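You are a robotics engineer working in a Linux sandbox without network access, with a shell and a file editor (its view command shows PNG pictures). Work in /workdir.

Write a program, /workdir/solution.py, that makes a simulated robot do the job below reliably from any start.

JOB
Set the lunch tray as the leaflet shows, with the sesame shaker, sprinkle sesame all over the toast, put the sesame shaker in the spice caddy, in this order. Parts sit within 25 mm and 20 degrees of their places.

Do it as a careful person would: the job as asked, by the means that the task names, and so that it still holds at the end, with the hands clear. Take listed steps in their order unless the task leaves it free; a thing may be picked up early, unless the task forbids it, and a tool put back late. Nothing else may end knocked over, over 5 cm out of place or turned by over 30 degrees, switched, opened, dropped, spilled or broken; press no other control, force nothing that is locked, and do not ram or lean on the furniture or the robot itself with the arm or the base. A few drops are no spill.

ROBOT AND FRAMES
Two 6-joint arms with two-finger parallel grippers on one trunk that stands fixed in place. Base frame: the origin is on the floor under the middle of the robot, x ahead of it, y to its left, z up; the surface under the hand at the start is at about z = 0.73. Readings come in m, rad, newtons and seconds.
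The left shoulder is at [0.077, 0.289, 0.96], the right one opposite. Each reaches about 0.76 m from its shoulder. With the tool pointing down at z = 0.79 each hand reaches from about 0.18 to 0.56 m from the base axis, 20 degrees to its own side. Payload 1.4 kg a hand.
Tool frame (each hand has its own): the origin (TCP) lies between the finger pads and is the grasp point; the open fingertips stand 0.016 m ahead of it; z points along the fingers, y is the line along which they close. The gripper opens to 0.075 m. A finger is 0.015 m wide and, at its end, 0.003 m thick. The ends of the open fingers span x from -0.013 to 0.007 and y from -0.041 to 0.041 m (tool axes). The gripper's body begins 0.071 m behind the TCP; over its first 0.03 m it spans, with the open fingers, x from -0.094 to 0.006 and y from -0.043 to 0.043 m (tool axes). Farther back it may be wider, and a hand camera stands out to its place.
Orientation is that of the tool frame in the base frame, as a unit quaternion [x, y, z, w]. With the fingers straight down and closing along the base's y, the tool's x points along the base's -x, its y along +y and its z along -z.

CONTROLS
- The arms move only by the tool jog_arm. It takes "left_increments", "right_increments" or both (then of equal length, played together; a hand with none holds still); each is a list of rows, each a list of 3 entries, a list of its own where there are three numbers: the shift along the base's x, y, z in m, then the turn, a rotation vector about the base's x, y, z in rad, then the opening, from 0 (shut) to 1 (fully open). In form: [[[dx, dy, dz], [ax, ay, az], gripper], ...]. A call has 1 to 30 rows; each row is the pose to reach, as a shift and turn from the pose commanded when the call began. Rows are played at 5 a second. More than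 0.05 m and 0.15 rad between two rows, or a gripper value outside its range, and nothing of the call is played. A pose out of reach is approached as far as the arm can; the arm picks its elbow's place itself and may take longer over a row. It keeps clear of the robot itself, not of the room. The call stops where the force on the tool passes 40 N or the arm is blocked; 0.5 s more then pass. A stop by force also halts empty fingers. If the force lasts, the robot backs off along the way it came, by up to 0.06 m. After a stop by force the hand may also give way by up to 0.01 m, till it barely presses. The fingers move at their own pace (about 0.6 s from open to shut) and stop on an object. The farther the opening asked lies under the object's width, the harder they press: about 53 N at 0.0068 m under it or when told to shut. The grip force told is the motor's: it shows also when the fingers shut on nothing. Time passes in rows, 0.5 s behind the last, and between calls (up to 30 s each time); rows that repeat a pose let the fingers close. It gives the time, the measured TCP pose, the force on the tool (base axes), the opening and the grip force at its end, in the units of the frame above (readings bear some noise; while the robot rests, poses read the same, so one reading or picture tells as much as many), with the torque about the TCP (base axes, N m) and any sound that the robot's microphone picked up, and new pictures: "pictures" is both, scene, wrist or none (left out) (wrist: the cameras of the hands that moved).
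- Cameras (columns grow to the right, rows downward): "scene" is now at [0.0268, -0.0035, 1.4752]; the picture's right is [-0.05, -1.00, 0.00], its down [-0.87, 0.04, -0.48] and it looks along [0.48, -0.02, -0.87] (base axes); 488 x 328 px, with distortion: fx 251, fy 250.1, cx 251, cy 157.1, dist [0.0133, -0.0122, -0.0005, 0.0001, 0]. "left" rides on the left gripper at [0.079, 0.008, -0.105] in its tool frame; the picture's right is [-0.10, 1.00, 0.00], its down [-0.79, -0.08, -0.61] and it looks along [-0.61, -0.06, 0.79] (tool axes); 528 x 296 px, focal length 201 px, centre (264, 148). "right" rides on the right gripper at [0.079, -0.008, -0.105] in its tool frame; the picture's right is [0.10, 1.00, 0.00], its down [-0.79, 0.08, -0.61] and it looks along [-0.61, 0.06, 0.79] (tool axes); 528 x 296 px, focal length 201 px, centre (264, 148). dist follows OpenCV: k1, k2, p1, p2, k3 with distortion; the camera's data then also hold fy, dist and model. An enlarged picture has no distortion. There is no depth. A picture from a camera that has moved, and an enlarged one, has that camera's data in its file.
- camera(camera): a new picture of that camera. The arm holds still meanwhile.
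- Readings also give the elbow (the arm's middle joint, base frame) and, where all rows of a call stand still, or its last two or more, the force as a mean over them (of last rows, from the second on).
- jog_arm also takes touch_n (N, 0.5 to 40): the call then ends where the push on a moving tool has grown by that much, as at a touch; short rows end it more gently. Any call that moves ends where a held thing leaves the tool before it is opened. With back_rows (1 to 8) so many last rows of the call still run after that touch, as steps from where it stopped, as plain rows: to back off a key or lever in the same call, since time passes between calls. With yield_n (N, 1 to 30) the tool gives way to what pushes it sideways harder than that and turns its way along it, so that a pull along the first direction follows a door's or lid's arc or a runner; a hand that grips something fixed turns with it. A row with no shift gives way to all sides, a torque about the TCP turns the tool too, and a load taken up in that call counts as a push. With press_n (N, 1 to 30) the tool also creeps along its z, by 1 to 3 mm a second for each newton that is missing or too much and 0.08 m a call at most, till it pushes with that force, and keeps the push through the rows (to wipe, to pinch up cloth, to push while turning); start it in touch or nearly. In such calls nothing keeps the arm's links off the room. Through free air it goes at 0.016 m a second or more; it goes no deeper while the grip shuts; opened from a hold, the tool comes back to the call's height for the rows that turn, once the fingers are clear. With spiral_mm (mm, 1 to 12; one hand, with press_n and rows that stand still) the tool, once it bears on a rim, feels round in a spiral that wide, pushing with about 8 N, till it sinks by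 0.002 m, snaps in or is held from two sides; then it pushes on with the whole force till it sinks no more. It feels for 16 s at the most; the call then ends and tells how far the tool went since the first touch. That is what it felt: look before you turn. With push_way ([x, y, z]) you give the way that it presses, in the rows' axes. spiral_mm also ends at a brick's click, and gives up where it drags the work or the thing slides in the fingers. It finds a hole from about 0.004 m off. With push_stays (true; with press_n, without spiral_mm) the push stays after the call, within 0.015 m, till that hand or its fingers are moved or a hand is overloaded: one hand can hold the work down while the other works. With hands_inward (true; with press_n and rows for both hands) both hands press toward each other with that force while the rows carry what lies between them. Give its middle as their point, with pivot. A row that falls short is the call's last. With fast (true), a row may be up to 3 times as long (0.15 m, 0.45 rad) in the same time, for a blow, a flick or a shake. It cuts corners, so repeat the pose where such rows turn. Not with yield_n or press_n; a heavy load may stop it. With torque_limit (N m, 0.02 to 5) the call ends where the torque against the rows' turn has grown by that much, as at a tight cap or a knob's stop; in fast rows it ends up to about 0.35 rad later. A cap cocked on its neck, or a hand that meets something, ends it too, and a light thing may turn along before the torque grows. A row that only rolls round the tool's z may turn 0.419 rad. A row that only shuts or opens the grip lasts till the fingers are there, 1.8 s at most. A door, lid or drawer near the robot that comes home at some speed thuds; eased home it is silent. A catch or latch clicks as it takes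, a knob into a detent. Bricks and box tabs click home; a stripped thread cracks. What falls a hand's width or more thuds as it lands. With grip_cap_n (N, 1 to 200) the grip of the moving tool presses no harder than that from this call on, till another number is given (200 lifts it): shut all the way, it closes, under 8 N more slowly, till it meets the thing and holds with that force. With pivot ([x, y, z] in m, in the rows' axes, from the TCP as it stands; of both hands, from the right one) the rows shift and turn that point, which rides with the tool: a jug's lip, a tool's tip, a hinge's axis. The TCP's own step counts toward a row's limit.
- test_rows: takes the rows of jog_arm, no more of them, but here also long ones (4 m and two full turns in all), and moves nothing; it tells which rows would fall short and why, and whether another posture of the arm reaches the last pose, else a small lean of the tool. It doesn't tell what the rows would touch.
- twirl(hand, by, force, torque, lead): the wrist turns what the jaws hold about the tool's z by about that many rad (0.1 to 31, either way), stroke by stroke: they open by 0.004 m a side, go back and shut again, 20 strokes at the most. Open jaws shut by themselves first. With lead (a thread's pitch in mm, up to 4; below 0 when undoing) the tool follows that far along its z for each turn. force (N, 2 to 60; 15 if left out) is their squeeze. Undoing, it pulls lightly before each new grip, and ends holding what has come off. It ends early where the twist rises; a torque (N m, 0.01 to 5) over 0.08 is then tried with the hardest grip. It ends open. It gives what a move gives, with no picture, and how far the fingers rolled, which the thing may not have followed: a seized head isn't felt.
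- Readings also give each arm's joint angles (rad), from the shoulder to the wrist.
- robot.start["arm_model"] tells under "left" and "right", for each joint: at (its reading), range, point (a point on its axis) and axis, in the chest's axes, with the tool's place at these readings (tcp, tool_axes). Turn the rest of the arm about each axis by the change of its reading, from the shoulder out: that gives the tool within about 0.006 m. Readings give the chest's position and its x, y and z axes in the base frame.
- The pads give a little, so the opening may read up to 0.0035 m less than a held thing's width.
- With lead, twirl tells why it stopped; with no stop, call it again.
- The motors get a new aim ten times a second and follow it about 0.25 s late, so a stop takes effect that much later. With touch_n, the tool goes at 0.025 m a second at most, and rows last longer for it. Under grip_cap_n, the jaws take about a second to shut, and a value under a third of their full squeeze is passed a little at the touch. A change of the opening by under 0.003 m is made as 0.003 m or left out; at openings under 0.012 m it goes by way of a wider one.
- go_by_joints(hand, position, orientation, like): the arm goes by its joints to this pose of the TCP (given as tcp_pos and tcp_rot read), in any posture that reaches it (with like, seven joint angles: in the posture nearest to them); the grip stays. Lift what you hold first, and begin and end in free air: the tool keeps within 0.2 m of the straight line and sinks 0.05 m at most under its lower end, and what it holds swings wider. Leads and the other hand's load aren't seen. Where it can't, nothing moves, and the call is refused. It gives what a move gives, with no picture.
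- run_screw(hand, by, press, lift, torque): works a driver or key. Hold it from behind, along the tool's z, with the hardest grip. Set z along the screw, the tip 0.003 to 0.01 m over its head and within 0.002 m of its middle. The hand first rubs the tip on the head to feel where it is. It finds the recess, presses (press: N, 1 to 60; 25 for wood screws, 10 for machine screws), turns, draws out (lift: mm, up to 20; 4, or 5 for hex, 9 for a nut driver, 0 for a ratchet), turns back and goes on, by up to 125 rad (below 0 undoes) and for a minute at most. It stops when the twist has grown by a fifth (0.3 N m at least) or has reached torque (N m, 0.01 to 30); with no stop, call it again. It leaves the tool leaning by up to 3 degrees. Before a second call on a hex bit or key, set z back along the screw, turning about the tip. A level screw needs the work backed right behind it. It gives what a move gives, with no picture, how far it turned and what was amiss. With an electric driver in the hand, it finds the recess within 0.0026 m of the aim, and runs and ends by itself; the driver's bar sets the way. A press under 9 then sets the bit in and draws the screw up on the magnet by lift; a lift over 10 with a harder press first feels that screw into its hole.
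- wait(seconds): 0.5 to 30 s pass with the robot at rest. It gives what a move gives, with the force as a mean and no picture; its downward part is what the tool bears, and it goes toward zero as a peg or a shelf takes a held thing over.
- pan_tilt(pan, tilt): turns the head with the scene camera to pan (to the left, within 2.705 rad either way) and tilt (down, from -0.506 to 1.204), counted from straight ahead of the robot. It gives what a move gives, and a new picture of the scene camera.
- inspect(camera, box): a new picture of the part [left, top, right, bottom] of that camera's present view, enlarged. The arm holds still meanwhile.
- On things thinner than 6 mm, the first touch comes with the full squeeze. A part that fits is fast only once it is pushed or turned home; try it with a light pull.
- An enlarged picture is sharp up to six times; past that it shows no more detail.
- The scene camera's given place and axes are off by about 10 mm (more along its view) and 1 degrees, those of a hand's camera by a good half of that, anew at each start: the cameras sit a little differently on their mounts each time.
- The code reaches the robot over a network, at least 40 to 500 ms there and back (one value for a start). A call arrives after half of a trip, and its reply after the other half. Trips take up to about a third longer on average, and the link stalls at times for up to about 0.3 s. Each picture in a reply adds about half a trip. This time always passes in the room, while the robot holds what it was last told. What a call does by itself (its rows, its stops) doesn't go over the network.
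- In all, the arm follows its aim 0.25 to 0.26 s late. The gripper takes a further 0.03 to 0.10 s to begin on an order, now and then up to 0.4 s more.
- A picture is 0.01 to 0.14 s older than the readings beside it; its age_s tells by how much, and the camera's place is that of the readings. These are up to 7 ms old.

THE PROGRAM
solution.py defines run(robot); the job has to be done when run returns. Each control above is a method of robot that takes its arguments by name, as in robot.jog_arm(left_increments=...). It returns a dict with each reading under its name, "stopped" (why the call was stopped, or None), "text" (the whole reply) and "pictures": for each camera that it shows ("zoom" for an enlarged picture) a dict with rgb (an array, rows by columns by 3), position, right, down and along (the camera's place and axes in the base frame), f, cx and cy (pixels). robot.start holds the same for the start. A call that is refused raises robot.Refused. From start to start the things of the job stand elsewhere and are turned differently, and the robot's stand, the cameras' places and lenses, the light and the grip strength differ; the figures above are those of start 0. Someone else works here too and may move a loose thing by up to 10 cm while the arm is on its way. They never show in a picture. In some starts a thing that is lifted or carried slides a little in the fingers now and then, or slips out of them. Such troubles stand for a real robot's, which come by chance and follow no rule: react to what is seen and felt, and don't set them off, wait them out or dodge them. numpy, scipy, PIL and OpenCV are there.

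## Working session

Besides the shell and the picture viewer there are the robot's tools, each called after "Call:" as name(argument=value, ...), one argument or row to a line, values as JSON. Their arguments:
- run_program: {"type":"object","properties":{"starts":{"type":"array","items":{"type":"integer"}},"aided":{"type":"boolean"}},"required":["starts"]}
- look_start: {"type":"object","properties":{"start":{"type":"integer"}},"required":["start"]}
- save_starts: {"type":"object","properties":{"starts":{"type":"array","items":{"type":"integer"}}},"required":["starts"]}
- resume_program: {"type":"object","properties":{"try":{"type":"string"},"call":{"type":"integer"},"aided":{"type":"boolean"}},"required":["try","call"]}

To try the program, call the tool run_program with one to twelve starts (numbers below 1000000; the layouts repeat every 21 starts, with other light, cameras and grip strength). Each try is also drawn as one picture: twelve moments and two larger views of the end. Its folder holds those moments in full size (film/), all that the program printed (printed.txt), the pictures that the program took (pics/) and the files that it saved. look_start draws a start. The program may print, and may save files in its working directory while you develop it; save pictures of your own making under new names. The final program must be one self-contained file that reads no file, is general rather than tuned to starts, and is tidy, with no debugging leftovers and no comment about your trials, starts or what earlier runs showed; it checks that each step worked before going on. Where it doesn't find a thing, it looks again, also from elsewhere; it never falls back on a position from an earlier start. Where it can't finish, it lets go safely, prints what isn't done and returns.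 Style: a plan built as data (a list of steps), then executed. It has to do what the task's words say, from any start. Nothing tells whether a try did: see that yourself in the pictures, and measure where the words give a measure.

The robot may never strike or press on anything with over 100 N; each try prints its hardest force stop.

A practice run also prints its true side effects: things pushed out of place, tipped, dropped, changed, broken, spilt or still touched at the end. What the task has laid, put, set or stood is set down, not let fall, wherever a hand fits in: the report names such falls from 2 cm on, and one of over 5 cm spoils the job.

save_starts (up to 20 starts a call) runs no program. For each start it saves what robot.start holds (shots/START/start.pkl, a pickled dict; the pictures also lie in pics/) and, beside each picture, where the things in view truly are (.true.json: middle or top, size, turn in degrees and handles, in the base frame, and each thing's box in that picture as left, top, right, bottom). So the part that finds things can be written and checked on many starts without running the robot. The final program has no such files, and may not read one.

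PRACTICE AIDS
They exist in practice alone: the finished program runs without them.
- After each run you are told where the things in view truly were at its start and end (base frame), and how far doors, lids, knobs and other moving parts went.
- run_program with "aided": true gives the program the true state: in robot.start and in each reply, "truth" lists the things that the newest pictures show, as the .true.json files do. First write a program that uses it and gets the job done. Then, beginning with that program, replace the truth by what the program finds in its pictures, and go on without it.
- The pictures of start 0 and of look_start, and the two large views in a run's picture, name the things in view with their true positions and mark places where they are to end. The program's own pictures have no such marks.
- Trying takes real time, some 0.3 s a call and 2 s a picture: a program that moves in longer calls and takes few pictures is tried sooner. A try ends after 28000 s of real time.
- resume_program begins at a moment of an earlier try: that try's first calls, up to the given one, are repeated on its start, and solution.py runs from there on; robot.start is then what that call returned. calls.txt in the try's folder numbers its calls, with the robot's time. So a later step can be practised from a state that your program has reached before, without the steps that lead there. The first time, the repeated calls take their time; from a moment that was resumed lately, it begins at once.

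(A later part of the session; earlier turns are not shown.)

```bash
cd /workdir; cat src/c_vision.py src/d_arm.py
```

```text
# ---------------------------------------------------------------- pictures

TRAY_HUE = np.array([1.0, 0.81, 0.29])


class View:
    """A picture with its pinhole camera; the camera's frame has x right, y down and z along."""

    def __init__(self, picture, gains=(1.0, 1.0, 1.0), pose=None):
        self.rgb = np.minimum(picture["rgb"] * np.float32(gains), 255)
        self.given = frame(picture["position"], Rotation.from_matrix(
            np.c_[picture["right"], picture["down"], picture["along"]]).as_matrix())
        self.pose = self.given if pose is None else pose
        self.f, self.centre = picture["f"], np.array([picture["cx"], picture["cy"]]) - 0.5
        self.size = np.array(self.rgb.shape[1::-1])
        self.blocked = np.zeros(self.rgb.shape[:2], np.float32)
        self.layers = {}

    def local(self, points):
        return (np.asarray(points) - self.pose[:3, 3]) @ self.pose[:3, :3]

    def project(self, points):
        p = self.local(points)
        return self.f * p[..., :2] / np.maximum(p[..., 2:], 1e-3) + self.centre

    def rays(self, pixels):
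        p = (np.asarray(pixels, float) - self.centre) / self.f
        return unit(np.concatenate([p, np.ones_like(p[..., :1])], -1) @ self.pose[:3, :3].T)

    def on_level(self, pixels, z):
        rays = self.rays(pixels)
        return self.pose[:3, 3] + rays * ((z - self.pose[2, 3]) / rays[..., 2:])

    def mask(self, points, margin=0):
        """Where the convex hull of the points lies in the picture."""
        mask = np.zeros(self.rgb.shape[:2], np.uint8)
        points = points[self.local(points)[:, 2] > 0.01]
        if len(points) > 2:
            hull = cv2.convexHull(np.round(self.project(points)).astype(np.int32))
            cv2.fillConvexPoly(mask, hull, 1)
            if margin:
                cv2.polylines(mask, [hull], True, 1, 2 * margin)
        return mask.astype(np.float32)

    def block(self, points, margin=3):
        self.blocked = np.maximum(self.blocked, self.mask(points, margin))

    def layer(self, colour):
        """How much each pixel is of that colour, from 0 to 1."""
        if not self.layers:
            r, g, b = np.moveaxis(cv2.GaussianBlur(self.rgb, (0, 0), 0.6) + 3.0, -1, 0)
            gr, br = g / r, b / r
            wood = (abs(gr - 0.70) < 0.05) & (abs(br - 0.42) < 0.08)
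            level = np.median(r[wood]) if wood.mean() > 0.02 else 150.0
            near = [cv2.blur(x.astype(np.float32), (int(self.f / 4), int(self.f / 4))) for x in (wood * r, wood)]
            shade = r * (near[1] + 0.02) / (near[0] + 0.02 * level)
            m = self.layers
            m["blue"] = ramp(br, 0.85, 1.1) * ramp(b / g, 1.06, 1.22) * ramp(b, 30, 50)
            m["purple"] = ramp(b / g, 1.12, 1.35) * ramp(gr, 0.95, 0.82) * ramp(br, 0.7, 0.9)
            m["green"] = ramp(gr, 0.92, 1.2) * ramp(g / b, 1.1, 1.25)
            m["pale"] = ramp(br, 0.53, 0.72) * ramp(r / level, 0.4, 0.55) * ramp(gr, 0.72, 0.8) * (1 - m["green"])
            m["yellow"] = ramp(gr - br, 0.37, 0.47) * ramp(gr, 0.70, 0.75) * ramp(gr, 1.1, 1.02)
            glare = ramp(r, 225, 250)
            m["orange"] = ramp(gr - 0.1 * glare, 0.63, 0.56) * ramp(br - 0.1 * glare, 0.32, 0.22) * ramp(gr - br, 0.17, 0.25)
            m["red"] = ramp(gr, 0.56, 0.42) * ramp(gr - br, 0.27, 0.19) * ramp(br, 0.7, 0.55)
            m["rosy"] = ramp(gr, 0.78, 0.62)
            m["dark"] = ramp(shade, 0.85, 0.65) * ramp(gr, 0.88, 0.8) * ramp(gr, 0.45, 0.52) * ramp(br, 0.2, 0.27)
            m["moss"] = ramp(gr, 0.8, 1.05) * ramp(g / b, 1.1, 1.25) * ramp(r / level, 0.85, 0.6)
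            m["collar"] = np.maximum(m["green"], ramp(np.maximum(r, g) / level, 0.25, 0.15))
            m["crumb"] = 1 - m["pale"]
            m["carton"] = np.minimum(m["pale"] + m["blue"], 1)
            m["cup"] = np.minimum(m["pale"] + m["purple"], 1)
        return self.layers[colour]

    def plan_view(self, image, z, corner, shape, cell):
        """The image as it would lie on the level z: rows along the base's y, columns along its x."""
        k = np.array([[self.f, 0, self.centre[0]], [0, self.f, self.centre[1]], [0, 0, 1]])
        plane = np.c_[[cell, 0, 0], [0, cell, 0], np.r_[corner, z] - self.pose[:3, 3]]
        return cv2.warpPerspective(image, k @ self.pose[:3, :3].T @ plane, tuple(shape),
                                   flags=cv2.INTER_LINEAR | cv2.WARP_INVERSE_MAP)


def sample(image, pixels, outside=0.0):
    pixels = np.asarray(pixels, np.float32)
    flat = pixels.reshape(-1, pixels.shape[-2], 2)
    values = cv2.remap(image, flat, None, cv2.INTER_LINEAR, borderValue=outside)
    return values.reshape(pixels.shape[:-1] + image.shape[2:])


def stitch(tiles):
    """One picture from enlarged parts of one camera's view."""
    f = tiles[0]["f"]
    spans = np.array([np.array([-t["cx"], -t["cy"], t["rgb"].shape[1] - t["cx"], t["rgb"].shape[0] - t["cy"]])
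                      * f / t["f"] for t in tiles])
    low = spans[:, :2].min(0)
    size = (spans[:, 2:].max(0) - low).astype(int)
    rgb = np.zeros((size[1], size[0], 3), np.uint8)
    for t in tiles:
        k = f / t["f"]
        move = np.array([[k, 0, k * (0.5 - t["cx"]) - low[0] - 0.5], [0, k, k * (0.5 - t["cy"]) - low[1] - 0.5]])
        cv2.warpAffine(t["rgb"], move, tuple(size), rgb, cv2.INTER_LINEAR, cv2.BORDER_TRANSPARENT)
    return dict(tiles[0], rgb=rgb, f=f, cx=-low[0], cy=-low[1])


def white_balance(picture):
    """Gains that give the tray its usual hue."""
    rgb = picture["rgb"].reshape(-1, 3).astype(float) + 1
    hue = rgb / rgb[:, :1]
    tray = (hue[:, 1] - hue[:, 2] > 0.44) & (abs(hue[:, 1] - 0.81) < 0.1) & (rgb[:, 0] > 100) & (rgb[:, 0] < 250)
    return TRAY_HUE / np.median(hue[tray], 0) if tray.sum() > 500 else np.ones(3)


def specks(plan):
    """Where a picture of the toast shows small spots that are darker or bluer than what is round them."""
    smooth = cv2.GaussianBlur(plan, (0, 0), 0.8)
    ground = cv2.medianBlur(np.clip(smooth, 0, 255).astype(np.uint8), 13).astype(np.float32)
    contrast = np.maximum(ground[..., 0] - smooth[..., 0], smooth[..., 2] - ground[..., 2]) / (ground[..., 0] + 10)
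    return np.argwhere((contrast > 0.1) & (contrast == cv2.dilate(contrast, np.ones((3, 3)))))[:, ::-1]


def sticks_out(view, milk):
    """Whether a straw is seen to stand in the milk's hole."""
    leans = np.linspace(-0.2, 0.2, 17)
    ways = grid(leans, leans, [1.0])[:, None] * np.linspace(0.008, 0.045, 12)[:, None]
    return sample(view.layer("rosy"), view.project(apply(milk, ways + MILK_TOP * UP))).mean(1).max() > 0.55


def detect(view, name, low, high, z, yaws=None):
    """How well the best upright pose of a thing with its middle between two corners matches, and that pose."""
    shape = SHAPES[name]
    radius = max(np.linalg.norm(points[:, :2], axis=1).max() for _, _, points in shape.probes)
    cell = 0.005 if radius > 0.15 else 0.0025
    reach = int(radius / cell) + 2
    corner = np.asarray(low) - reach * cell
    size = ((np.asarray(high) - low) / cell).astype(int) + 2 * reach + 1
    free = 1 - view.blocked
    plans = [[view.plan_view(image, z + points[0, 2], corner, size, cell) for image in (view.layer(colour) * free, free)]
             for colour, _, points in shape.probes]
    if yaws is None:
        yaws = [0.0] if shape.period is None else np.arange(0, shape.period, 2.0 / reach)
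    best = (-np.inf, None)
    for yaw in yaws:
        total = 0.0
        for (plan, shown), (_, weight, points) in zip(plans, shape.probes):
            cells = np.round(points @ about(2, yaw).T / cell).astype(int) + reach
            kernel = np.zeros((2 * reach + 1,) * 2, np.float32)
            np.add.at(kernel, (cells[:, 1], cells[:, 0]), 1 / len(points))
            match, share = (cv2.matchTemplate(image, kernel, cv2.TM_CCORR) for image in (plan, shown))
            total = total + weight * match / np.maximum(0.8 * share + 0.2, 0.6 if weight > 0 else 0.0)
        _, score, _, at = cv2.minMaxLoc(total)
        if score > best[0]:
            best = (score, frame(np.r_[low + np.array(at) * cell, z], about(2, yaw)))
    return best


def outline(view, points, spacing=5.0, most=70):
    """Points on the seen edge of a convex body, with their outward directions in the picture."""
    points = points[view.local(points)[:, 2] > 0.02]
    if len(points) < 3:
        return np.zeros((0, 3)), np.zeros((0, 2))
    pixels = view.project(points)
    ring = cv2.convexHull(pixels.astype(np.float32), returnPoints=False).ravel()
    ahead = np.roll(ring, -1)
    steps = pixels[ahead] - pixels[ring]
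    lengths = np.linalg.norm(steps, axis=1) + 1e-9
    ends = np.cumsum(lengths)
    along = np.linspace(0, ends[-1], int(np.clip(ends[-1] / spacing, 16, 1500)), endpoint=False)
    k = np.searchsorted(ends, along, "right")
    share = 1 - (ends[k] - along) / lengths[k]
    found = points[ring[k]] + share[:, None] * (points[ahead[k]] - points[ring[k]])
    normals = steps[k] @ [[0, -1], [1, 0]] / lengths[k, None]
    pixels = view.project(found)
    inside = np.flatnonzero(np.all((pixels > 4) & (pixels < view.size - 5), 1))
    inside = inside[::len(inside) // most + 1]
    return found[inside], normals[inside]


def visible_edges(view, poses, names):
    """(name, colour, points, normals) of each outline, without what the robot or a nearer thing hides."""
    edges, hidden = [], view.blocked
    order = sorted(poses, key=lambda n: np.inf if n == "tray" else np.linalg.norm(
        apply(poses[n], SHAPES[n].points).mean(0) - view.pose[:3, 3]))
    for name in order:
        for colour, points in SHAPES[name].outlines if name in names else []:
            found, normals = outline(view, apply(poses[name], points))
            if len(found):
                free = sample(hidden, view.project(found)) < 0.5
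                if free.sum() > 3:
                    edges.append((name, colour, found[free], normals[free]))
        if SHAPES[name].hides:
            hidden = np.maximum(hidden, view.mask(apply(poses[name], SHAPES[name].points), 2))
    return edges


def find_edges(view, colour, points, normals, reach):
    """How far out along each normal the colour ends (pixels), and how clearly."""
    steps = np.arange(-reach - 3, reach + 3.1, 0.5)
    pixels = view.project(points)
    profile = sample(view.layer(colour), pixels[:, None] + steps[:, None] * normals[:, None])
    drop = (profile[:, 1:-11] + profile[:, 3:-9] - profile[:, 9:-3] - profile[:, 11:-1]) / 2
    k = np.argmax(drop * np.exp(-0.5 * (steps[6:-6] / reach) ** 2), 1)
    offset, clarity = steps[6:-6][k], drop[np.arange(len(k)), k]
    fine = np.arange(-3, 3.1, 0.5)
    rgb = sample(view.rgb, pixels[:, None] + (offset[:, None] + fine)[..., None] * normals[:, None])
    change = rgb[:, -3:].mean(1) - rgb[:, :3].mean(1)
    slope = np.maximum(np.einsum("nkc,nc->nk", np.diff(rgb, axis=1), change), 0) ** 2
    offset = offset + slope @ (fine[1:] - 0.25) / (slope.sum(1) + 1e-9)
    return offset, clarity * (sample(view.blocked, pixels + offset[:, None] * normals, 1.0) < 0.5)


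def align(view, poses, span):
    """Turns the view's camera by up to span (rad) so that the known things lie on their edges."""
    edges = visible_edges(view, poses, [n for n in poses if n != "leaflet"])
    steps = np.linspace(-span, span, 2 * int(span / 0.012) + 1)
    turns = grid(steps, steps, steps[::3] - steps[::3].mean())
    matrices, score = turn(turns), -2.0 * np.sum((turns / span) ** 2, 1)
    for _, colour, points, normals in edges:
        p = view.local(points[::2]) @ matrices
        pixels = view.f * p[..., :2] / np.maximum(p[..., 2:], 1e-3) + view.centre
        layer = cv2.GaussianBlur(view.layer(colour), (0, 0), 1.5)
        seen = sample(view.blocked, pixels, 1.0) < 0.5
        score += (seen * (sample(layer, pixels - 3 * normals[::2]) - sample(layer, pixels + 3 * normals[::2]))).sum(1)
    view.pose = view.pose @ frame(rotation=matrices[np.argmax(score)])


def fit(view, poses, spreads, camera=None, reaches=(8, 5, 3, 2, 2)):
    """Moves the things, and the camera if it has a prior, till the outlines lie on the picture's edges.

    spreads gives, for each thing to use, how far its pose may be off (the covariance of a twist);
    camera is (expected pose, 6 x 6 covariance). Returns the new poses, the share of each outline that
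    was found and the number of its points in view, and the information that the picture gave on the camera.
    """
    poses, first, names = dict(poses), dict(poses), list(spreads)
    column = {name: 6 + 6 * k for k, name in enumerate(names)}
    size = 6 + 6 * len(names)
    prior = block_diag(np.zeros((6, 6)), *[np.linalg.inv(spreads[name]) for name in names])
    expected, trust = (view.pose, np.eye(6) * 1e14) if camera is None else (camera[0], np.linalg.inv(camera[1]))
    for reach in reaches:
        blocks, seen = [], {name: np.zeros(2) for name in names}
        for name, colour, points, normals in visible_edges(view, poses, names):
            offset, clarity = find_edges(view, colour, points, normals, reach)
            seen[name] += np.sum((clarity > 0.25) & (abs(offset) < 1.5)), len(points)
            p = view.local(points)
            pull = view.f / p[:, 2:] * np.c_[normals, -np.sum(normals * p[:, :2], 1) / p[:, 2]] @ view.pose[:3, :3].T
            rows = np.zeros((len(points), size))
            rows[:, :6] = -np.c_[pull, np.cross(points - view.pose[:3, 3], pull)]
            rows[:, column[name]:column[name] + 6] = np.c_[pull, np.cross(points - poses[name][:3, 3], pull)]
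            blocks.append((rows, offset, ramp(clarity, 0.15, 0.45)))
        back = prior @ np.concatenate([np.zeros(6)] + [gap(poses[n], first[n]) for n in names])
        step = np.zeros(size)
        for scale in (reach, reach / 2, reach / 3, reach / 4):
            normal, right = prior.copy(), back.copy()
            for rows, offset, weight in blocks:
                weight = weight / (1 + ((offset - rows @ step) / max(scale, 0.7)) ** 2) ** 2
                mean, share = weight @ rows, 1 / (weight.sum() + 10.0)  # blur widens a whole outline alike
                normal += rows.T @ (rows * weight[:, None]) - share * np.outer(mean, mean)
                right += rows.T @ (offset * weight) - share * mean * (weight @ offset)
            shown = normal[:6, :6] - normal[:6, 6:] @ np.linalg.solve(normal[6:, 6:], normal[6:, :6])
            normal[:6, :6] += trust
            right[:6] += trust @ gap(view.pose, expected)
            step = np.linalg.solve(normal, right)
        view.pose = nudged(view.pose, step[:6])
        for name in names:
            poses[name] = nudged(poses[name], step[column[name]:column[name] + 6])
    return poses, {name: (hits / max(count, 1), count) for name, (hits, count) in seen.items()}, shown


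# ---------------------------------------------------------------- the robot's build

OPENING = 0.075
WRIST_TO_TCP = np.array([0.044, 0.0, 0.1665])
UPPER_ARM, FOREARM, FOREARM_BEND, WRIST_LINK = 0.264, 0.25224, 0.2402, 0.074
JOINT_LOW = np.array([-2.583, -1.536, 0.035, -1.536, 0.035, -2.059])
JOINT_HIGH = np.array([3.019, 2.059, 3.054, 1.536, 3.107, 2.059])
FINGERTIP = np.array([0.005, 0.0017, 0.016])
# A finger's sections: z, x from, x to, thickness.
FINGER = np.array([[0.016, -0.008, 0.006, 0.003], [-0.004, -0.020, 0.007, 0.007], [-0.056, -0.094, 0.009, 0.026],
                   [-0.075, -0.094, 0.009, 0.029]])


def shoulder(hand):
    return np.array([0.06, 0.3 * SIDE[hand], 0.96])


def chain(hand, joints):
    """The tool's pose, and a point on each joint's axis with that axis, for any array of joint angles."""
    s, q = SIDE[hand], np.moveaxis(np.asarray(joints, float), -1, 0)
    links = (([0, 0, 0], 2, -s, q[0]), ([0.02, 0, 0], 1, 1, q[1]), ([0, 0, UPPER_ARM], 1, 1, q[2]),
             ([-0.06, 0, 0.245], 1, 1, q[3]), ([0, 0, WRIST_LINK], 0, -s, q[4] - np.pi / 2), ([0, 0, 0], 2, -s, q[5]))
    pose, points, axes = frame(shoulder(hand)), [], []
    for offset, axis, sign, angle in links:
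        pose = pose @ frame(offset, about(axis, sign * angle))
        points.append(pose[..., :3, 3])
        axes.append(sign * pose[..., :3, axis])
    return pose @ frame(WRIST_TO_TCP), np.stack(points, -2), np.stack(axes, -2)


def joints_for(hand, tool):
    """Joint angles for tool poses, and the room (rad) that is left to the nearest limit; below 0 is out of reach."""
    s, rotation = SIDE[hand], tool[..., :3, :3]
    wrist = tool[..., :3, 3] - rotation @ WRIST_TO_TCP - shoulder(hand)
    azimuth = np.arctan2(wrist[..., 1], wrist[..., 0])
    local = about(2, -azimuth) @ rotation
    pitch = np.arctan2(local[..., 0, 2], local[..., 2, 2]) % (2 * np.pi)
    out = np.hypot(wrist[..., 0], wrist[..., 1]) - 0.02 - WRIST_LINK * np.sin(pitch)
    up = wrist[..., 2] - WRIST_LINK * np.cos(pitch)
    stretch = (out ** 2 + up ** 2 - UPPER_ARM ** 2 - FOREARM ** 2) / (2 * UPPER_ARM * FOREARM)
    bend = np.arccos(np.clip(stretch, -1, 1))
    lift = np.arctan2(out, up) - np.arctan2(FOREARM * np.sin(bend), UPPER_ARM + FOREARM * np.cos(bend))
    joints = np.stack([-s * azimuth, lift, bend + FOREARM_BEND, pitch - lift - bend - FOREARM_BEND,
                       np.pi / 2 + s * np.arcsin(np.clip(local[..., 1, 2], -1, 1)),
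                       -s * np.arctan2(local[..., 1, 0], local[..., 1, 1])], -1)
    room = np.minimum(joints - JOINT_LOW, JOINT_HIGH - joints).min(-1)
    return joints, np.minimum(room, 1.5 * (0.97 - stretch))


def finger_corners(width, side):
    return np.array([[x, side * (width / 2 + y), z] for z, x0, x1, thick in FINGER for x in (x0, x1) for y in (0, thick)])


BODY_CORNERS = grid([-0.094, 0.009], [-0.045, 0.045], [-0.071, -0.105])


def fingertips_in(view):
    """The pixels of the two open fingers' tips, seen against the tray."""
    warmth = cv2.GaussianBlur(view.rgb[..., 0] - view.rgb[..., 2], (0, 0), 0.8)
    fingers = cv2.morphologyEx((warmth < 0.33 * np.median(warmth)).astype(np.uint8), cv2.MORPH_OPEN, np.ones((2, 2)))
    _, parts = cv2.connectedComponents(fingers)
    tips = []
    for half in np.array_split(np.arange(view.size[0]), 2):
        foot = parts[-3, half]
        if not foot.any():
            return None
        v, u = np.nonzero(parts == np.bincount(foot[foot > 0]).argmax())
        top = v <= v.min() + 2
        tips.append([u[top].mean(), v.min() + 2.5 - top.sum() / (v == v.min() + 2).sum()])
    return np.array(tips)


def fit_mount(view, tool, width):
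    """The camera's true pose on the hand, from where it sees the fingertips; None if they aren't seen."""
    pixels = fingertips_in(view)
    if pixels is None:
        return None
    given = inverse(tool) @ view.given
    tips = np.array([(FINGERTIP + [0, width / 2, 0]) * [1, side, 1] for side in (-1, 1)])
    spread = np.array([0.008, 0.008, 0.008, 0.01, 0.01, 0.01])

    def misfit(twist):
        view.pose = nudged(given, twist)
        return np.r_[(view.project(tips) - pixels).ravel() / 0.7, twist / spread]

    result = least_squares(misfit, np.zeros(6), x_scale=spread)
    return nudged(given, result.x) if result.cost < 40 else None
```

```bash
cd /workdir; cat src/e_motion.py src/g_world.py
```

```text
# ---------------------------------------------------------------- one arm

BACKLASH = np.array([0.0007, 0.0035, 0.002, 0.012, 0.009, 0.010])
FLEX = np.array([0.0, 0.0, 0.0, 0.14, 0.21, 0.0])
# What may be wrong with the readings: the arm's stand, the tool, each joint's zero, each joint's passing play.
ERROR_SPREAD = np.array([0.015, 0.015, 0.012, 0.012, 0.012, 0.02] + [0.002] * 3 + [0.007] * 3
                        + [0.002, 0.002, 0.004, 0.04, 0.025, 0.035] + [0.002, 0.002, 0.001, 0.004, 0.004, 0.006])
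STAND, TOOL, ZERO, PLAY = (slice(k, k + 6) for k in range(0, 24, 6))
SPARE = 0.05


def joint_line(*stops):
    """Closely spaced joint angles from stop to stop."""
    parts = [np.linspace(a, b, int(abs(b - a).max() / 0.04) + 2) for a, b in zip(stops, stops[1:])]
    return np.vstack(parts)


class Arm:
    """Moves one arm in the frame of the scene camera, and learns from the hand's camera where it truly is."""

    def __init__(self, robot, hand):
        self.robot, self.hand = robot, hand
        self.errors, self.covariance = np.zeros(24), np.diag(ERROR_SPREAD ** 2)
        self.slack, self.opening = np.zeros(6), OPENING
        self.gains, self.calibrated = np.ones(3), False
        self.held = self.grip = None
        self.q = np.zeros(6)
        self.read(robot.start)
        self.lens = View(robot.start["pictures"][hand])
        self.mount = inverse(chain(hand, self.q)[0]) @ self.lens.given

    def read(self, reply):
        q = np.delete(reply[self.hand + "_joint angles"], 2)
        keep = np.ones(24)
        keep[PLAY] = np.exp(-np.linalg.norm(q - self.q) / 1.0)
        self.errors = self.errors * keep
        self.covariance = self.covariance * np.outer(keep, keep) + np.diag((1 - keep ** 2) * ERROR_SPREAD ** 2)
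        self.q, self.width, self.squeeze = q, reply[self.hand + "_width"], reply[self.hand + "_grip_force"]
        return reply

    def feels(self, name, least=0.0):
        """Whether the fingers press on something as wide as the named thing."""
        width = HOLDS[name].width
        return self.squeeze >= least and max(width - 0.007, 0.4 * width) < self.width < width + 0.006

    def model(self, q, errors):
        """The true stand, joint offsets and tool offset under these errors."""
        tool, points, axes = chain(self.hand, q)
        lever = (points[..., 4, :] + tool[..., :3, 3])[..., None, :] / 2 - points
        offsets = errors[ZERO] + errors[PLAY] + FLEX * np.sum(np.cross(lever, -UP) * axes, -1)
        base = frame(shoulder(self.hand))
        return nudged(base, errors[STAND]) @ inverse(base), offsets, nudged(frame(), errors[TOOL])

    def tool_at(self, q, errors=None):
        stand, offsets, tip = self.model(q, self.errors if errors is None else errors)
        return stand @ chain(self.hand, q + offsets)[0] @ tip

    @property
    def tool(self):
        return self.tool_at(self.q)

    def joints(self, tools):
        """The joint readings that bring the tool to these true poses, and the room left to the limits."""
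        stand, _, tip = self.model(self.q, self.errors)
        q, room = joints_for(self.hand, inverse(stand) @ tools @ inverse(tip))
        q = q - self.model(q, self.errors)[1]
        return q, np.minimum(room, np.minimum(q - JOINT_LOW, JOINT_HIGH - q).min(-1))

    def links(self, q):
        """The true tool poses, and the points and axes of the joints."""
        stand, offsets, tip = self.model(q, self.errors)
        tools, points, axes = chain(self.hand, q + offsets)
        return stand @ tools @ tip, apply(stand, points), axes

    def camera(self):
        """Where the hand's camera should be, that pose's covariance, and how it changes with the errors."""
        pose = self.tool @ self.mount
        slopes = np.array([gap(pose, self.tool_at(self.q, self.errors + 1e-4 * e) @ self.mount) / 1e-4
                           for e in np.eye(24)]).T
        return pose, slopes @ self.covariance @ slopes.T, slopes

    def learn(self, found, information):
        """Takes in the camera's pose that a picture gave, fitted with camera() as its prior."""
        expected, spread, slopes = self.camera()
        gain = self.covariance @ slopes.T @ np.linalg.inv(spread)
        left = np.linalg.inv(np.linalg.inv(spread) + information)
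        self.errors = self.errors + gain @ gap(expected, found)
        self.covariance = self.covariance - gain @ (spread - left) @ gain.T

    def play(self, joints, rests=2, **options):
        """One call through these joint angles, with the joints' backlash taken up."""
        start, last, rows = chain(self.hand, self.q + BACKLASH * self.slack)[0], self.q, []
        for q in joints:
            self.slack, last = np.clip(self.slack + (q - last) / 0.003, -1, 1), q
            step = gap(start, chain(self.hand, q + BACKLASH * self.slack)[0])
            rows.append([step[:3].tolist(), step[3:].tolist(), self.opening / OPENING])
        try:
            reply = self.read(self.robot.jog_arm(**{self.hand + "_increments": rows + rows[-1:] * rests}, **options))
        except self.robot.Refused as refusal:
            raise Trouble(f"a move was refused: {refusal}")
        if self.held and not self.feels(self.held, 0.4 * bool(reply["stopped"])):
            name, self.held = self.held, None
            raise Trouble(f"the {name} slipped out of the fingers")
        if "out of reach" in reply["text"] or reply["stopped"] and "grip_cap_n" not in options:
            raise Trouble(f"the {self.hand} arm was stopped: {reply['stopped'] or 'out of reach'}")
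        return reply

    def follow(self, path, speed=0.04):
        """Along closely spaced joint angles, setting off and stopping gently; speed is in metres per row."""
        path = np.vstack([self.q, path])
        tools = chain(self.hand, path)[0]
        steps = np.maximum(np.linalg.norm(np.diff(tools[:, :3, 3], axis=0), axis=1),
                           0.35 * np.linalg.norm(rotvec(tools[1:, :3, :3] @ inverse(tools[:-1])[:, :3, :3]), axis=1))
        along = np.r_[0, np.cumsum(steps + 1e-9)]
        calls = int(along[-1] / (17 * speed)) + 1
        share = np.linspace(0, 1, int(1.5 * along[-1] / calls / speed) + 3)[1:]
        for k in range(calls):
            stations = (k + share ** 2 * (3 - 2 * share)) * along[-1] / calls
            self.play(np.transpose([np.interp(stations, along, q) for q in path.T]), rests=2 * (k == calls - 1))

    def reach(self, tool, speed=0.015, within=0.0015):
        """Straight to a true pose nearby, going after what is left of the way."""
        q, room = self.joints(tool)
        if room < 0:
            raise Trouble("a pose is out of reach")
        for _ in range(3):
            self.follow(joint_line(self.q, q), speed)
            if np.linalg.norm(gap(self.tool, tool) * [1, 1, 1, 0.08, 0.08, 0.04]) < within:
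                break

    def creep(self, point, *shifts):
        """Takes a point that rides on the hand through small shifts. The wrist, which has much play, stays as it is."""
        _, points, axes = self.links(self.q)
        steps = np.array(shifts) @ np.linalg.inv(np.cross(axes[:3], point - points[:3]))
        self.follow(self.q + np.pad(steps, ((0, 0), (0, 3))), 0.004)

    def fingers(self, opening, force=200):
        self.opening = float(np.clip(opening, 0, OPENING))
        self.play([self.q], rests=1 if opening else 7, grip_cap_n=force)

    def box_round(self, point, width):
        """The part of the hand's picture, that many pixels wide, that shows a point."""
        self.lens.pose = self.tool @ self.mount
        half = self.lens.size * width / self.lens.size[0] / 2
        middle = np.clip(self.lens.project(point), half, self.lens.size - half)
        return np.r_[middle - half, middle + half].astype(int).tolist()

    def view(self, box=None):
        """What the hand's camera sees, all of it or enlarged, with the hand itself blocked out."""
        reply = self.robot.inspect(camera=self.hand, box=box) if box else self.robot.camera(camera=self.hand)
        view = View(reply["pictures"]["zoom" if box else self.hand], self.gains, self.mount)
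        margin = int(view.f / 70) + 1
        for side, k in product((-1, 1), range(len(FINGER) - 1)):
            view.block(finger_corners(self.width, side)[4 * k:4 * k + 8], margin)
        view.block(BODY_CORNERS, margin)
        view.pose = self.tool @ self.mount
        return view


# ---------------------------------------------------------------- knowing where things are

HEAD = (-0.08, 1.0)
TABLE_LOW, TABLE_HIGH = np.array([0.15, -0.74]), np.array([0.88, 0.62])
SEARCH_ORDER = ("tray", "leaflet", "plate", "toast", "bowl", "milk", "jelly", "mandarin", "salad", "spoon", "straw",
                "shaker", "caddy")
STANDS = {"spoon": ("rest", 0.012), "straw": ("holder", 0.005)}
LOOKOUTS = ((0.40, 0.35), (0.40, 0.05), (0.52, 0.30))
ROBOT_POINTS = grid(np.linspace(-0.1, 0.16, 6), np.linspace(-0.44, 0.44, 30), [0.03, 0.128])


class World:
    """The poses of the things, kept up to date from the scene camera and the hands' cameras."""

    def __init__(self, robot):
        self.robot = robot
        self.arms = [Arm(robot, hand) for hand in SIDE]
        self.poses = {"robot": frame([0, 0, TABLE])}
        self.missing, self.taken = set(SEARCH_ORDER), set()
        self.eye = self.gains = self.boxes = self.lens = None
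        self.plain, self.tip, self.sprinkled = None, LEAST_TIP, False

    def shaped(self):
        """The things whose outlines can be fitted."""
        unfit = ("leaflet", "toast", *riders("milk", self.poses)) if "straw" not in [arm.held for arm in self.arms] else (
            "leaflet", "toast")
        return {name: pose for name, pose in self.poses.items() if name in SHAPES and name not in unfit}

    def put(self, name, pose):
        """Records a thing's pose, and that of what rides on it or holds it."""
        for rider in riders(name, self.poses):
            self.poses[rider] = pose @ inverse(self.poses[name]) @ self.poses[rider]
        if name in STANDS and name not in self.taken:
            self.poses[STANDS[name][0]] = pose
        self.poses[name] = pose

    def scene_view(self):
        """The table in one sharp picture, with the robot blocked out."""
        if self.boxes is None:
            whole = self.lens = View(self.robot.pan_tilt(pan=HEAD[0], tilt=HEAD[1])["pictures"]["scene"])
            width, height = (whole.size * 0.35).astype(int)
            top = int(np.clip(whole.project([0.93, 0, TABLE])[1], 0, whole.size[1] - 2 * height))
            self.boxes = [[int(u), v, int(u + width), int(v + height)] for v in (top, int(top + height - 4))
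                          for u in np.linspace(0, whole.size[0] - width, 3)]
        picture = stitch([self.robot.inspect(camera="scene", box=box)["pictures"]["zoom"] for box in self.boxes])
        if self.gains is None:
            self.gains = white_balance(picture)
        view = View(picture, self.gains, self.eye)
        view.blocked = cv2.dilate((picture["rgb"].max(2) == 0).astype(np.float32), np.ones((5, 5)))
        view.block(apply(self.poses["robot"], ROBOT_POINTS), 10)
        cube = grid([-0.05, 0.05], [-0.05, 0.05], [-0.05, 0.05])
        for arm in self.arms:
            tool, joints, _ = arm.links(arm.q)
            stations = np.vstack([joints[1:5], tool[:3, 3]])
            for a, b in zip(stations, stations[1:]):
                view.block(np.vstack([a + cube, b + cube]))
        return view

    def find(self, view, name):
        """A thing's pose in a view, sought where it was and then on the whole table; None if it isn't there."""
        if name == "straw" and "straw" in self.taken and "milk" in self.poses and sticks_out(view, self.poses["milk"]):
            return shifted(self.poses["milk"], SEAT * UP)
        regions = [(TABLE_LOW, TABLE_HIGH)]
        if name == "toast":
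            regions = [self.poses["plate"][:2, 3] + [[-0.015], [0.015]]] if "plate" in self.poses else []
        elif name in self.poses:
            regions.insert(0, self.poses[name][:2, 3] + [[-0.14], [0.14]])
        lift = STANDS[name][1] if name in STANDS and name not in self.taken else 0.0
        yaws = np.arange(-2.2, -0.9, 0.025) if name == "leaflet" else None
        for low, high in regions:
            score, pose = detect(view, name, low, high, TABLE + lift, yaws)
            if score > SHAPES[name].needs:
                if name not in ("tray", "caddy", "leaflet"):
                    pose[2, 3] = floor_under(pose[:3, 3], self.poses) + lift
                if name == "tray":
                    facing = yaw_of(self.poses[name]) if name in self.poses else np.radians(-125)
                    pose[:3, :3] = about(2, facing + wrap(yaw_of(pose) - facing, np.pi))
                return pose
        return None

    def scan(self, view, names, camera=None):
        """Finds the named things in a view and fits them to their outlines."""
        blocked, found = view.blocked, []
        for name in SEARCH_ORDER:
            pose = self.find(view, name) if name in names else None
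            if pose is not None:
                self.put(name, pose)
                found.append(name)
            if (pose is not None or name not in names and name in self.poses) and name not in ("tray", "plate", "shaker"):
                body = "plate" if name == "toast" else name
                view.block(apply(self.poses[body], SHAPES[body].points), 0)
        view.blocked = blocked
        spreads = {name: looseness(0.008, 0, 0, 0.1 * bool(SHAPES[name].period)) for name in found if name in self.shaped()}
        if spreads:
            poses, _, _ = fit(view, self.shaped(), spreads, camera)
            for name in spreads:
                self.put(name, poses[name])
        gone = {name for name in names if name not in self.poses or self.in_sight(view, name)}
        self.missing = (self.missing | gone) - set(found)

    def in_sight(self, view, name):
        """Whether most of a thing would be in a view if it were still where it was."""
        return sample(view.blocked, view.project(apply(self.poses[name], SHAPES[name].points)), 1.0).mean() < 0.25

    def survey(self):
        """Parks the empty hands and finds everything anew."""
        for arm in self.arms:
            if not arm.held:
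                self.park(arm)
        view = self.scene_view()
        if self.eye is None:
            self.scan(view, SEARCH_ORDER, (view.given, looseness(0.001, 0.015, 0.02, 0.001)))
            self.eye = self.lens.pose = view.pose
        self.scan(view, [name for name in SEARCH_ORDER if name not in [arm.held for arm in self.arms]])

    def require(self, name):
        """Makes sure that a thing has been found, with the hands' cameras if the scene camera doesn't show it."""
        for (x, y), arm in product(LOOKOUTS, self.arms[::-1]):
            if name in self.missing and not arm.held and "tray" in self.poses:
                if not arm.calibrated:
                    self.calibrate(arm)
                goal = arm.joints(frame([x, y * SIDE[arm.hand], 0.96], about(1, -0.5) @ DOWN))[0]
                arm.follow(joint_line(*route(arm, goal, self.poses, arm.width)))
                self.look(arm)
                self.scan(self.hand_view(arm), [name])
                self.park(arm)
        if name in self.missing:
            raise Trouble(f"the {name} isn't found")

    def seed_counts(self):
        """How many seeds lie round each of the toast's spots."""
        toast, cell = self.poses["toast"], 0.0006
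        middle = self.lens.project(toast[:3, 3] + 0.02 * UP)
        box = np.r_[middle - [51, 34], middle + [51, 34]].astype(int).tolist()
        view = View(self.robot.inspect(camera="scene", box=box)["pictures"]["zoom"], self.gains, self.eye)
        corner = toast[:2, 3] - 0.1
        seeds = specks(view.plan_view(view.rgb, toast[2, 3] + 0.02, corner, (334, 334), cell)) * cell + corner
        counts = np.sum(np.linalg.norm(seeds[:, None] - apply(toast, TOAST_SPOTS)[:, :2], axis=2) < 0.016, 0)
        if self.plain is None:
            self.plain = counts
        return counts - self.plain

    def park(self, arm):
        goal = joints_for(arm.hand, frame([0.10, 0.62 * SIDE[arm.hand], 0.94], about(2, 1.45 * SIDE[arm.hand]) @ DOWN))[0]
        if abs(goal - arm.q).max() > 0.15:
            arm.follow(joint_line(*route(arm, goal, self.poses, arm.width)))

    def hand_view(self, arm, box=None):
        view = arm.view(box)
        view.block(apply(self.poses["robot"], ROBOT_POINTS), 4)
        return view

    def look(self, arm, target=None):
        """Fits the hand's camera and the things that it sees to each other; tells how well each was seen."""
        view = self.hand_view(arm)
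        expected, spread, _ = arm.camera()
        if arm.held:
            self.put(arm.held, arm.tool @ inverse(arm.grip))
        poses = self.shaped()
        spreads = {name: looseness(0.005 if name in (target, "caddy") else 0.002, 0.0005, 0.003,
                                   0.03 * bool(SHAPES[name].period))
                   for name in poses if name != arm.held and name not in self.missing}
        spreads["tray"] = looseness(0.001, 0.0005, 0.002, 0.005)
        doubt = np.sqrt(np.trace(spread[3:, 3:]))
        if doubt > 0.02:
            align(view, {name: poses[name] for name in spreads}, min(2.5 * doubt, 0.16))
        poses, seen, information = fit(view, poses, spreads, (expected, spread))
        if target in seen and seen[target][1] > 10 and seen[target][0] < (0.15 if arm.held else 0.3):
            raise Trouble(f"the {target} isn't where it was")
        arm.learn(view.pose, information)
        for name in spreads:
            if seen[name][0] > 0.5:
                self.put(name, poses[name])
        if arm.held:
            seen[arm.held] = self.feel(arm, view)
        return seen

    def feel(self, arm, view):
        """Fits the held thing's pose in the hand."""
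        name, pose = arm.held, arm.tool @ inverse(arm.grip)
        lever = arm.tool[:3, 3] - pose[:3, 3]
        spread = looseness(0.003, 0.002, HOLDS[name].sag, 0.05 * bool(SHAPES[name].period or HOLDS[name].flare), lever)
        poses, seen, _ = fit(view, {name: pose}, {name: spread}, reaches=(12, 8, 5, 3, 2, 2))
        if seen[name][0] > 0.4:
            arm.grip = inverse(poses[name]) @ arm.tool
        self.put(name, arm.tool @ inverse(arm.grip))
        return seen[name]

    def calibrate(self, arm):
        """Finds the camera's place on the hand from the fingertips, then the arm's errors from views of the tray."""
        side, middle = SIDE[arm.hand], self.poses["tray"][:3, 3]
        spot = np.array([np.clip(middle[0] - 0.03, 0.29, 0.42), middle[1] + 0.05 * side, 0.90])
        arm.opening, mount = OPENING, None
        for roll, tilt in ((0.0, 0.0), (-0.9, -0.25), (0.6, -0.3)):
            goal = arm.joints(frame(spot, about(2, side * roll) @ about(1, tilt) @ DOWN))[0]
            arm.follow(joint_line(*route(arm, goal, self.poses, OPENING)))
            if mount is None:
                reply = self.robot.inspect(camera=arm.hand, box=[158, 60, 370, 179])
                arm.gains = white_balance(reply["pictures"]["zoom"])
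                mount = fit_mount(View(reply["pictures"]["zoom"], arm.gains), chain(arm.hand, arm.q)[0], arm.width)
                arm.mount = arm.mount if mount is None else mount
            self.look(arm)
        arm.calibrated = True
        self.poses["robot"] = arm.model(arm.q, arm.errors)[0] @ frame([0, 0, TABLE])
```

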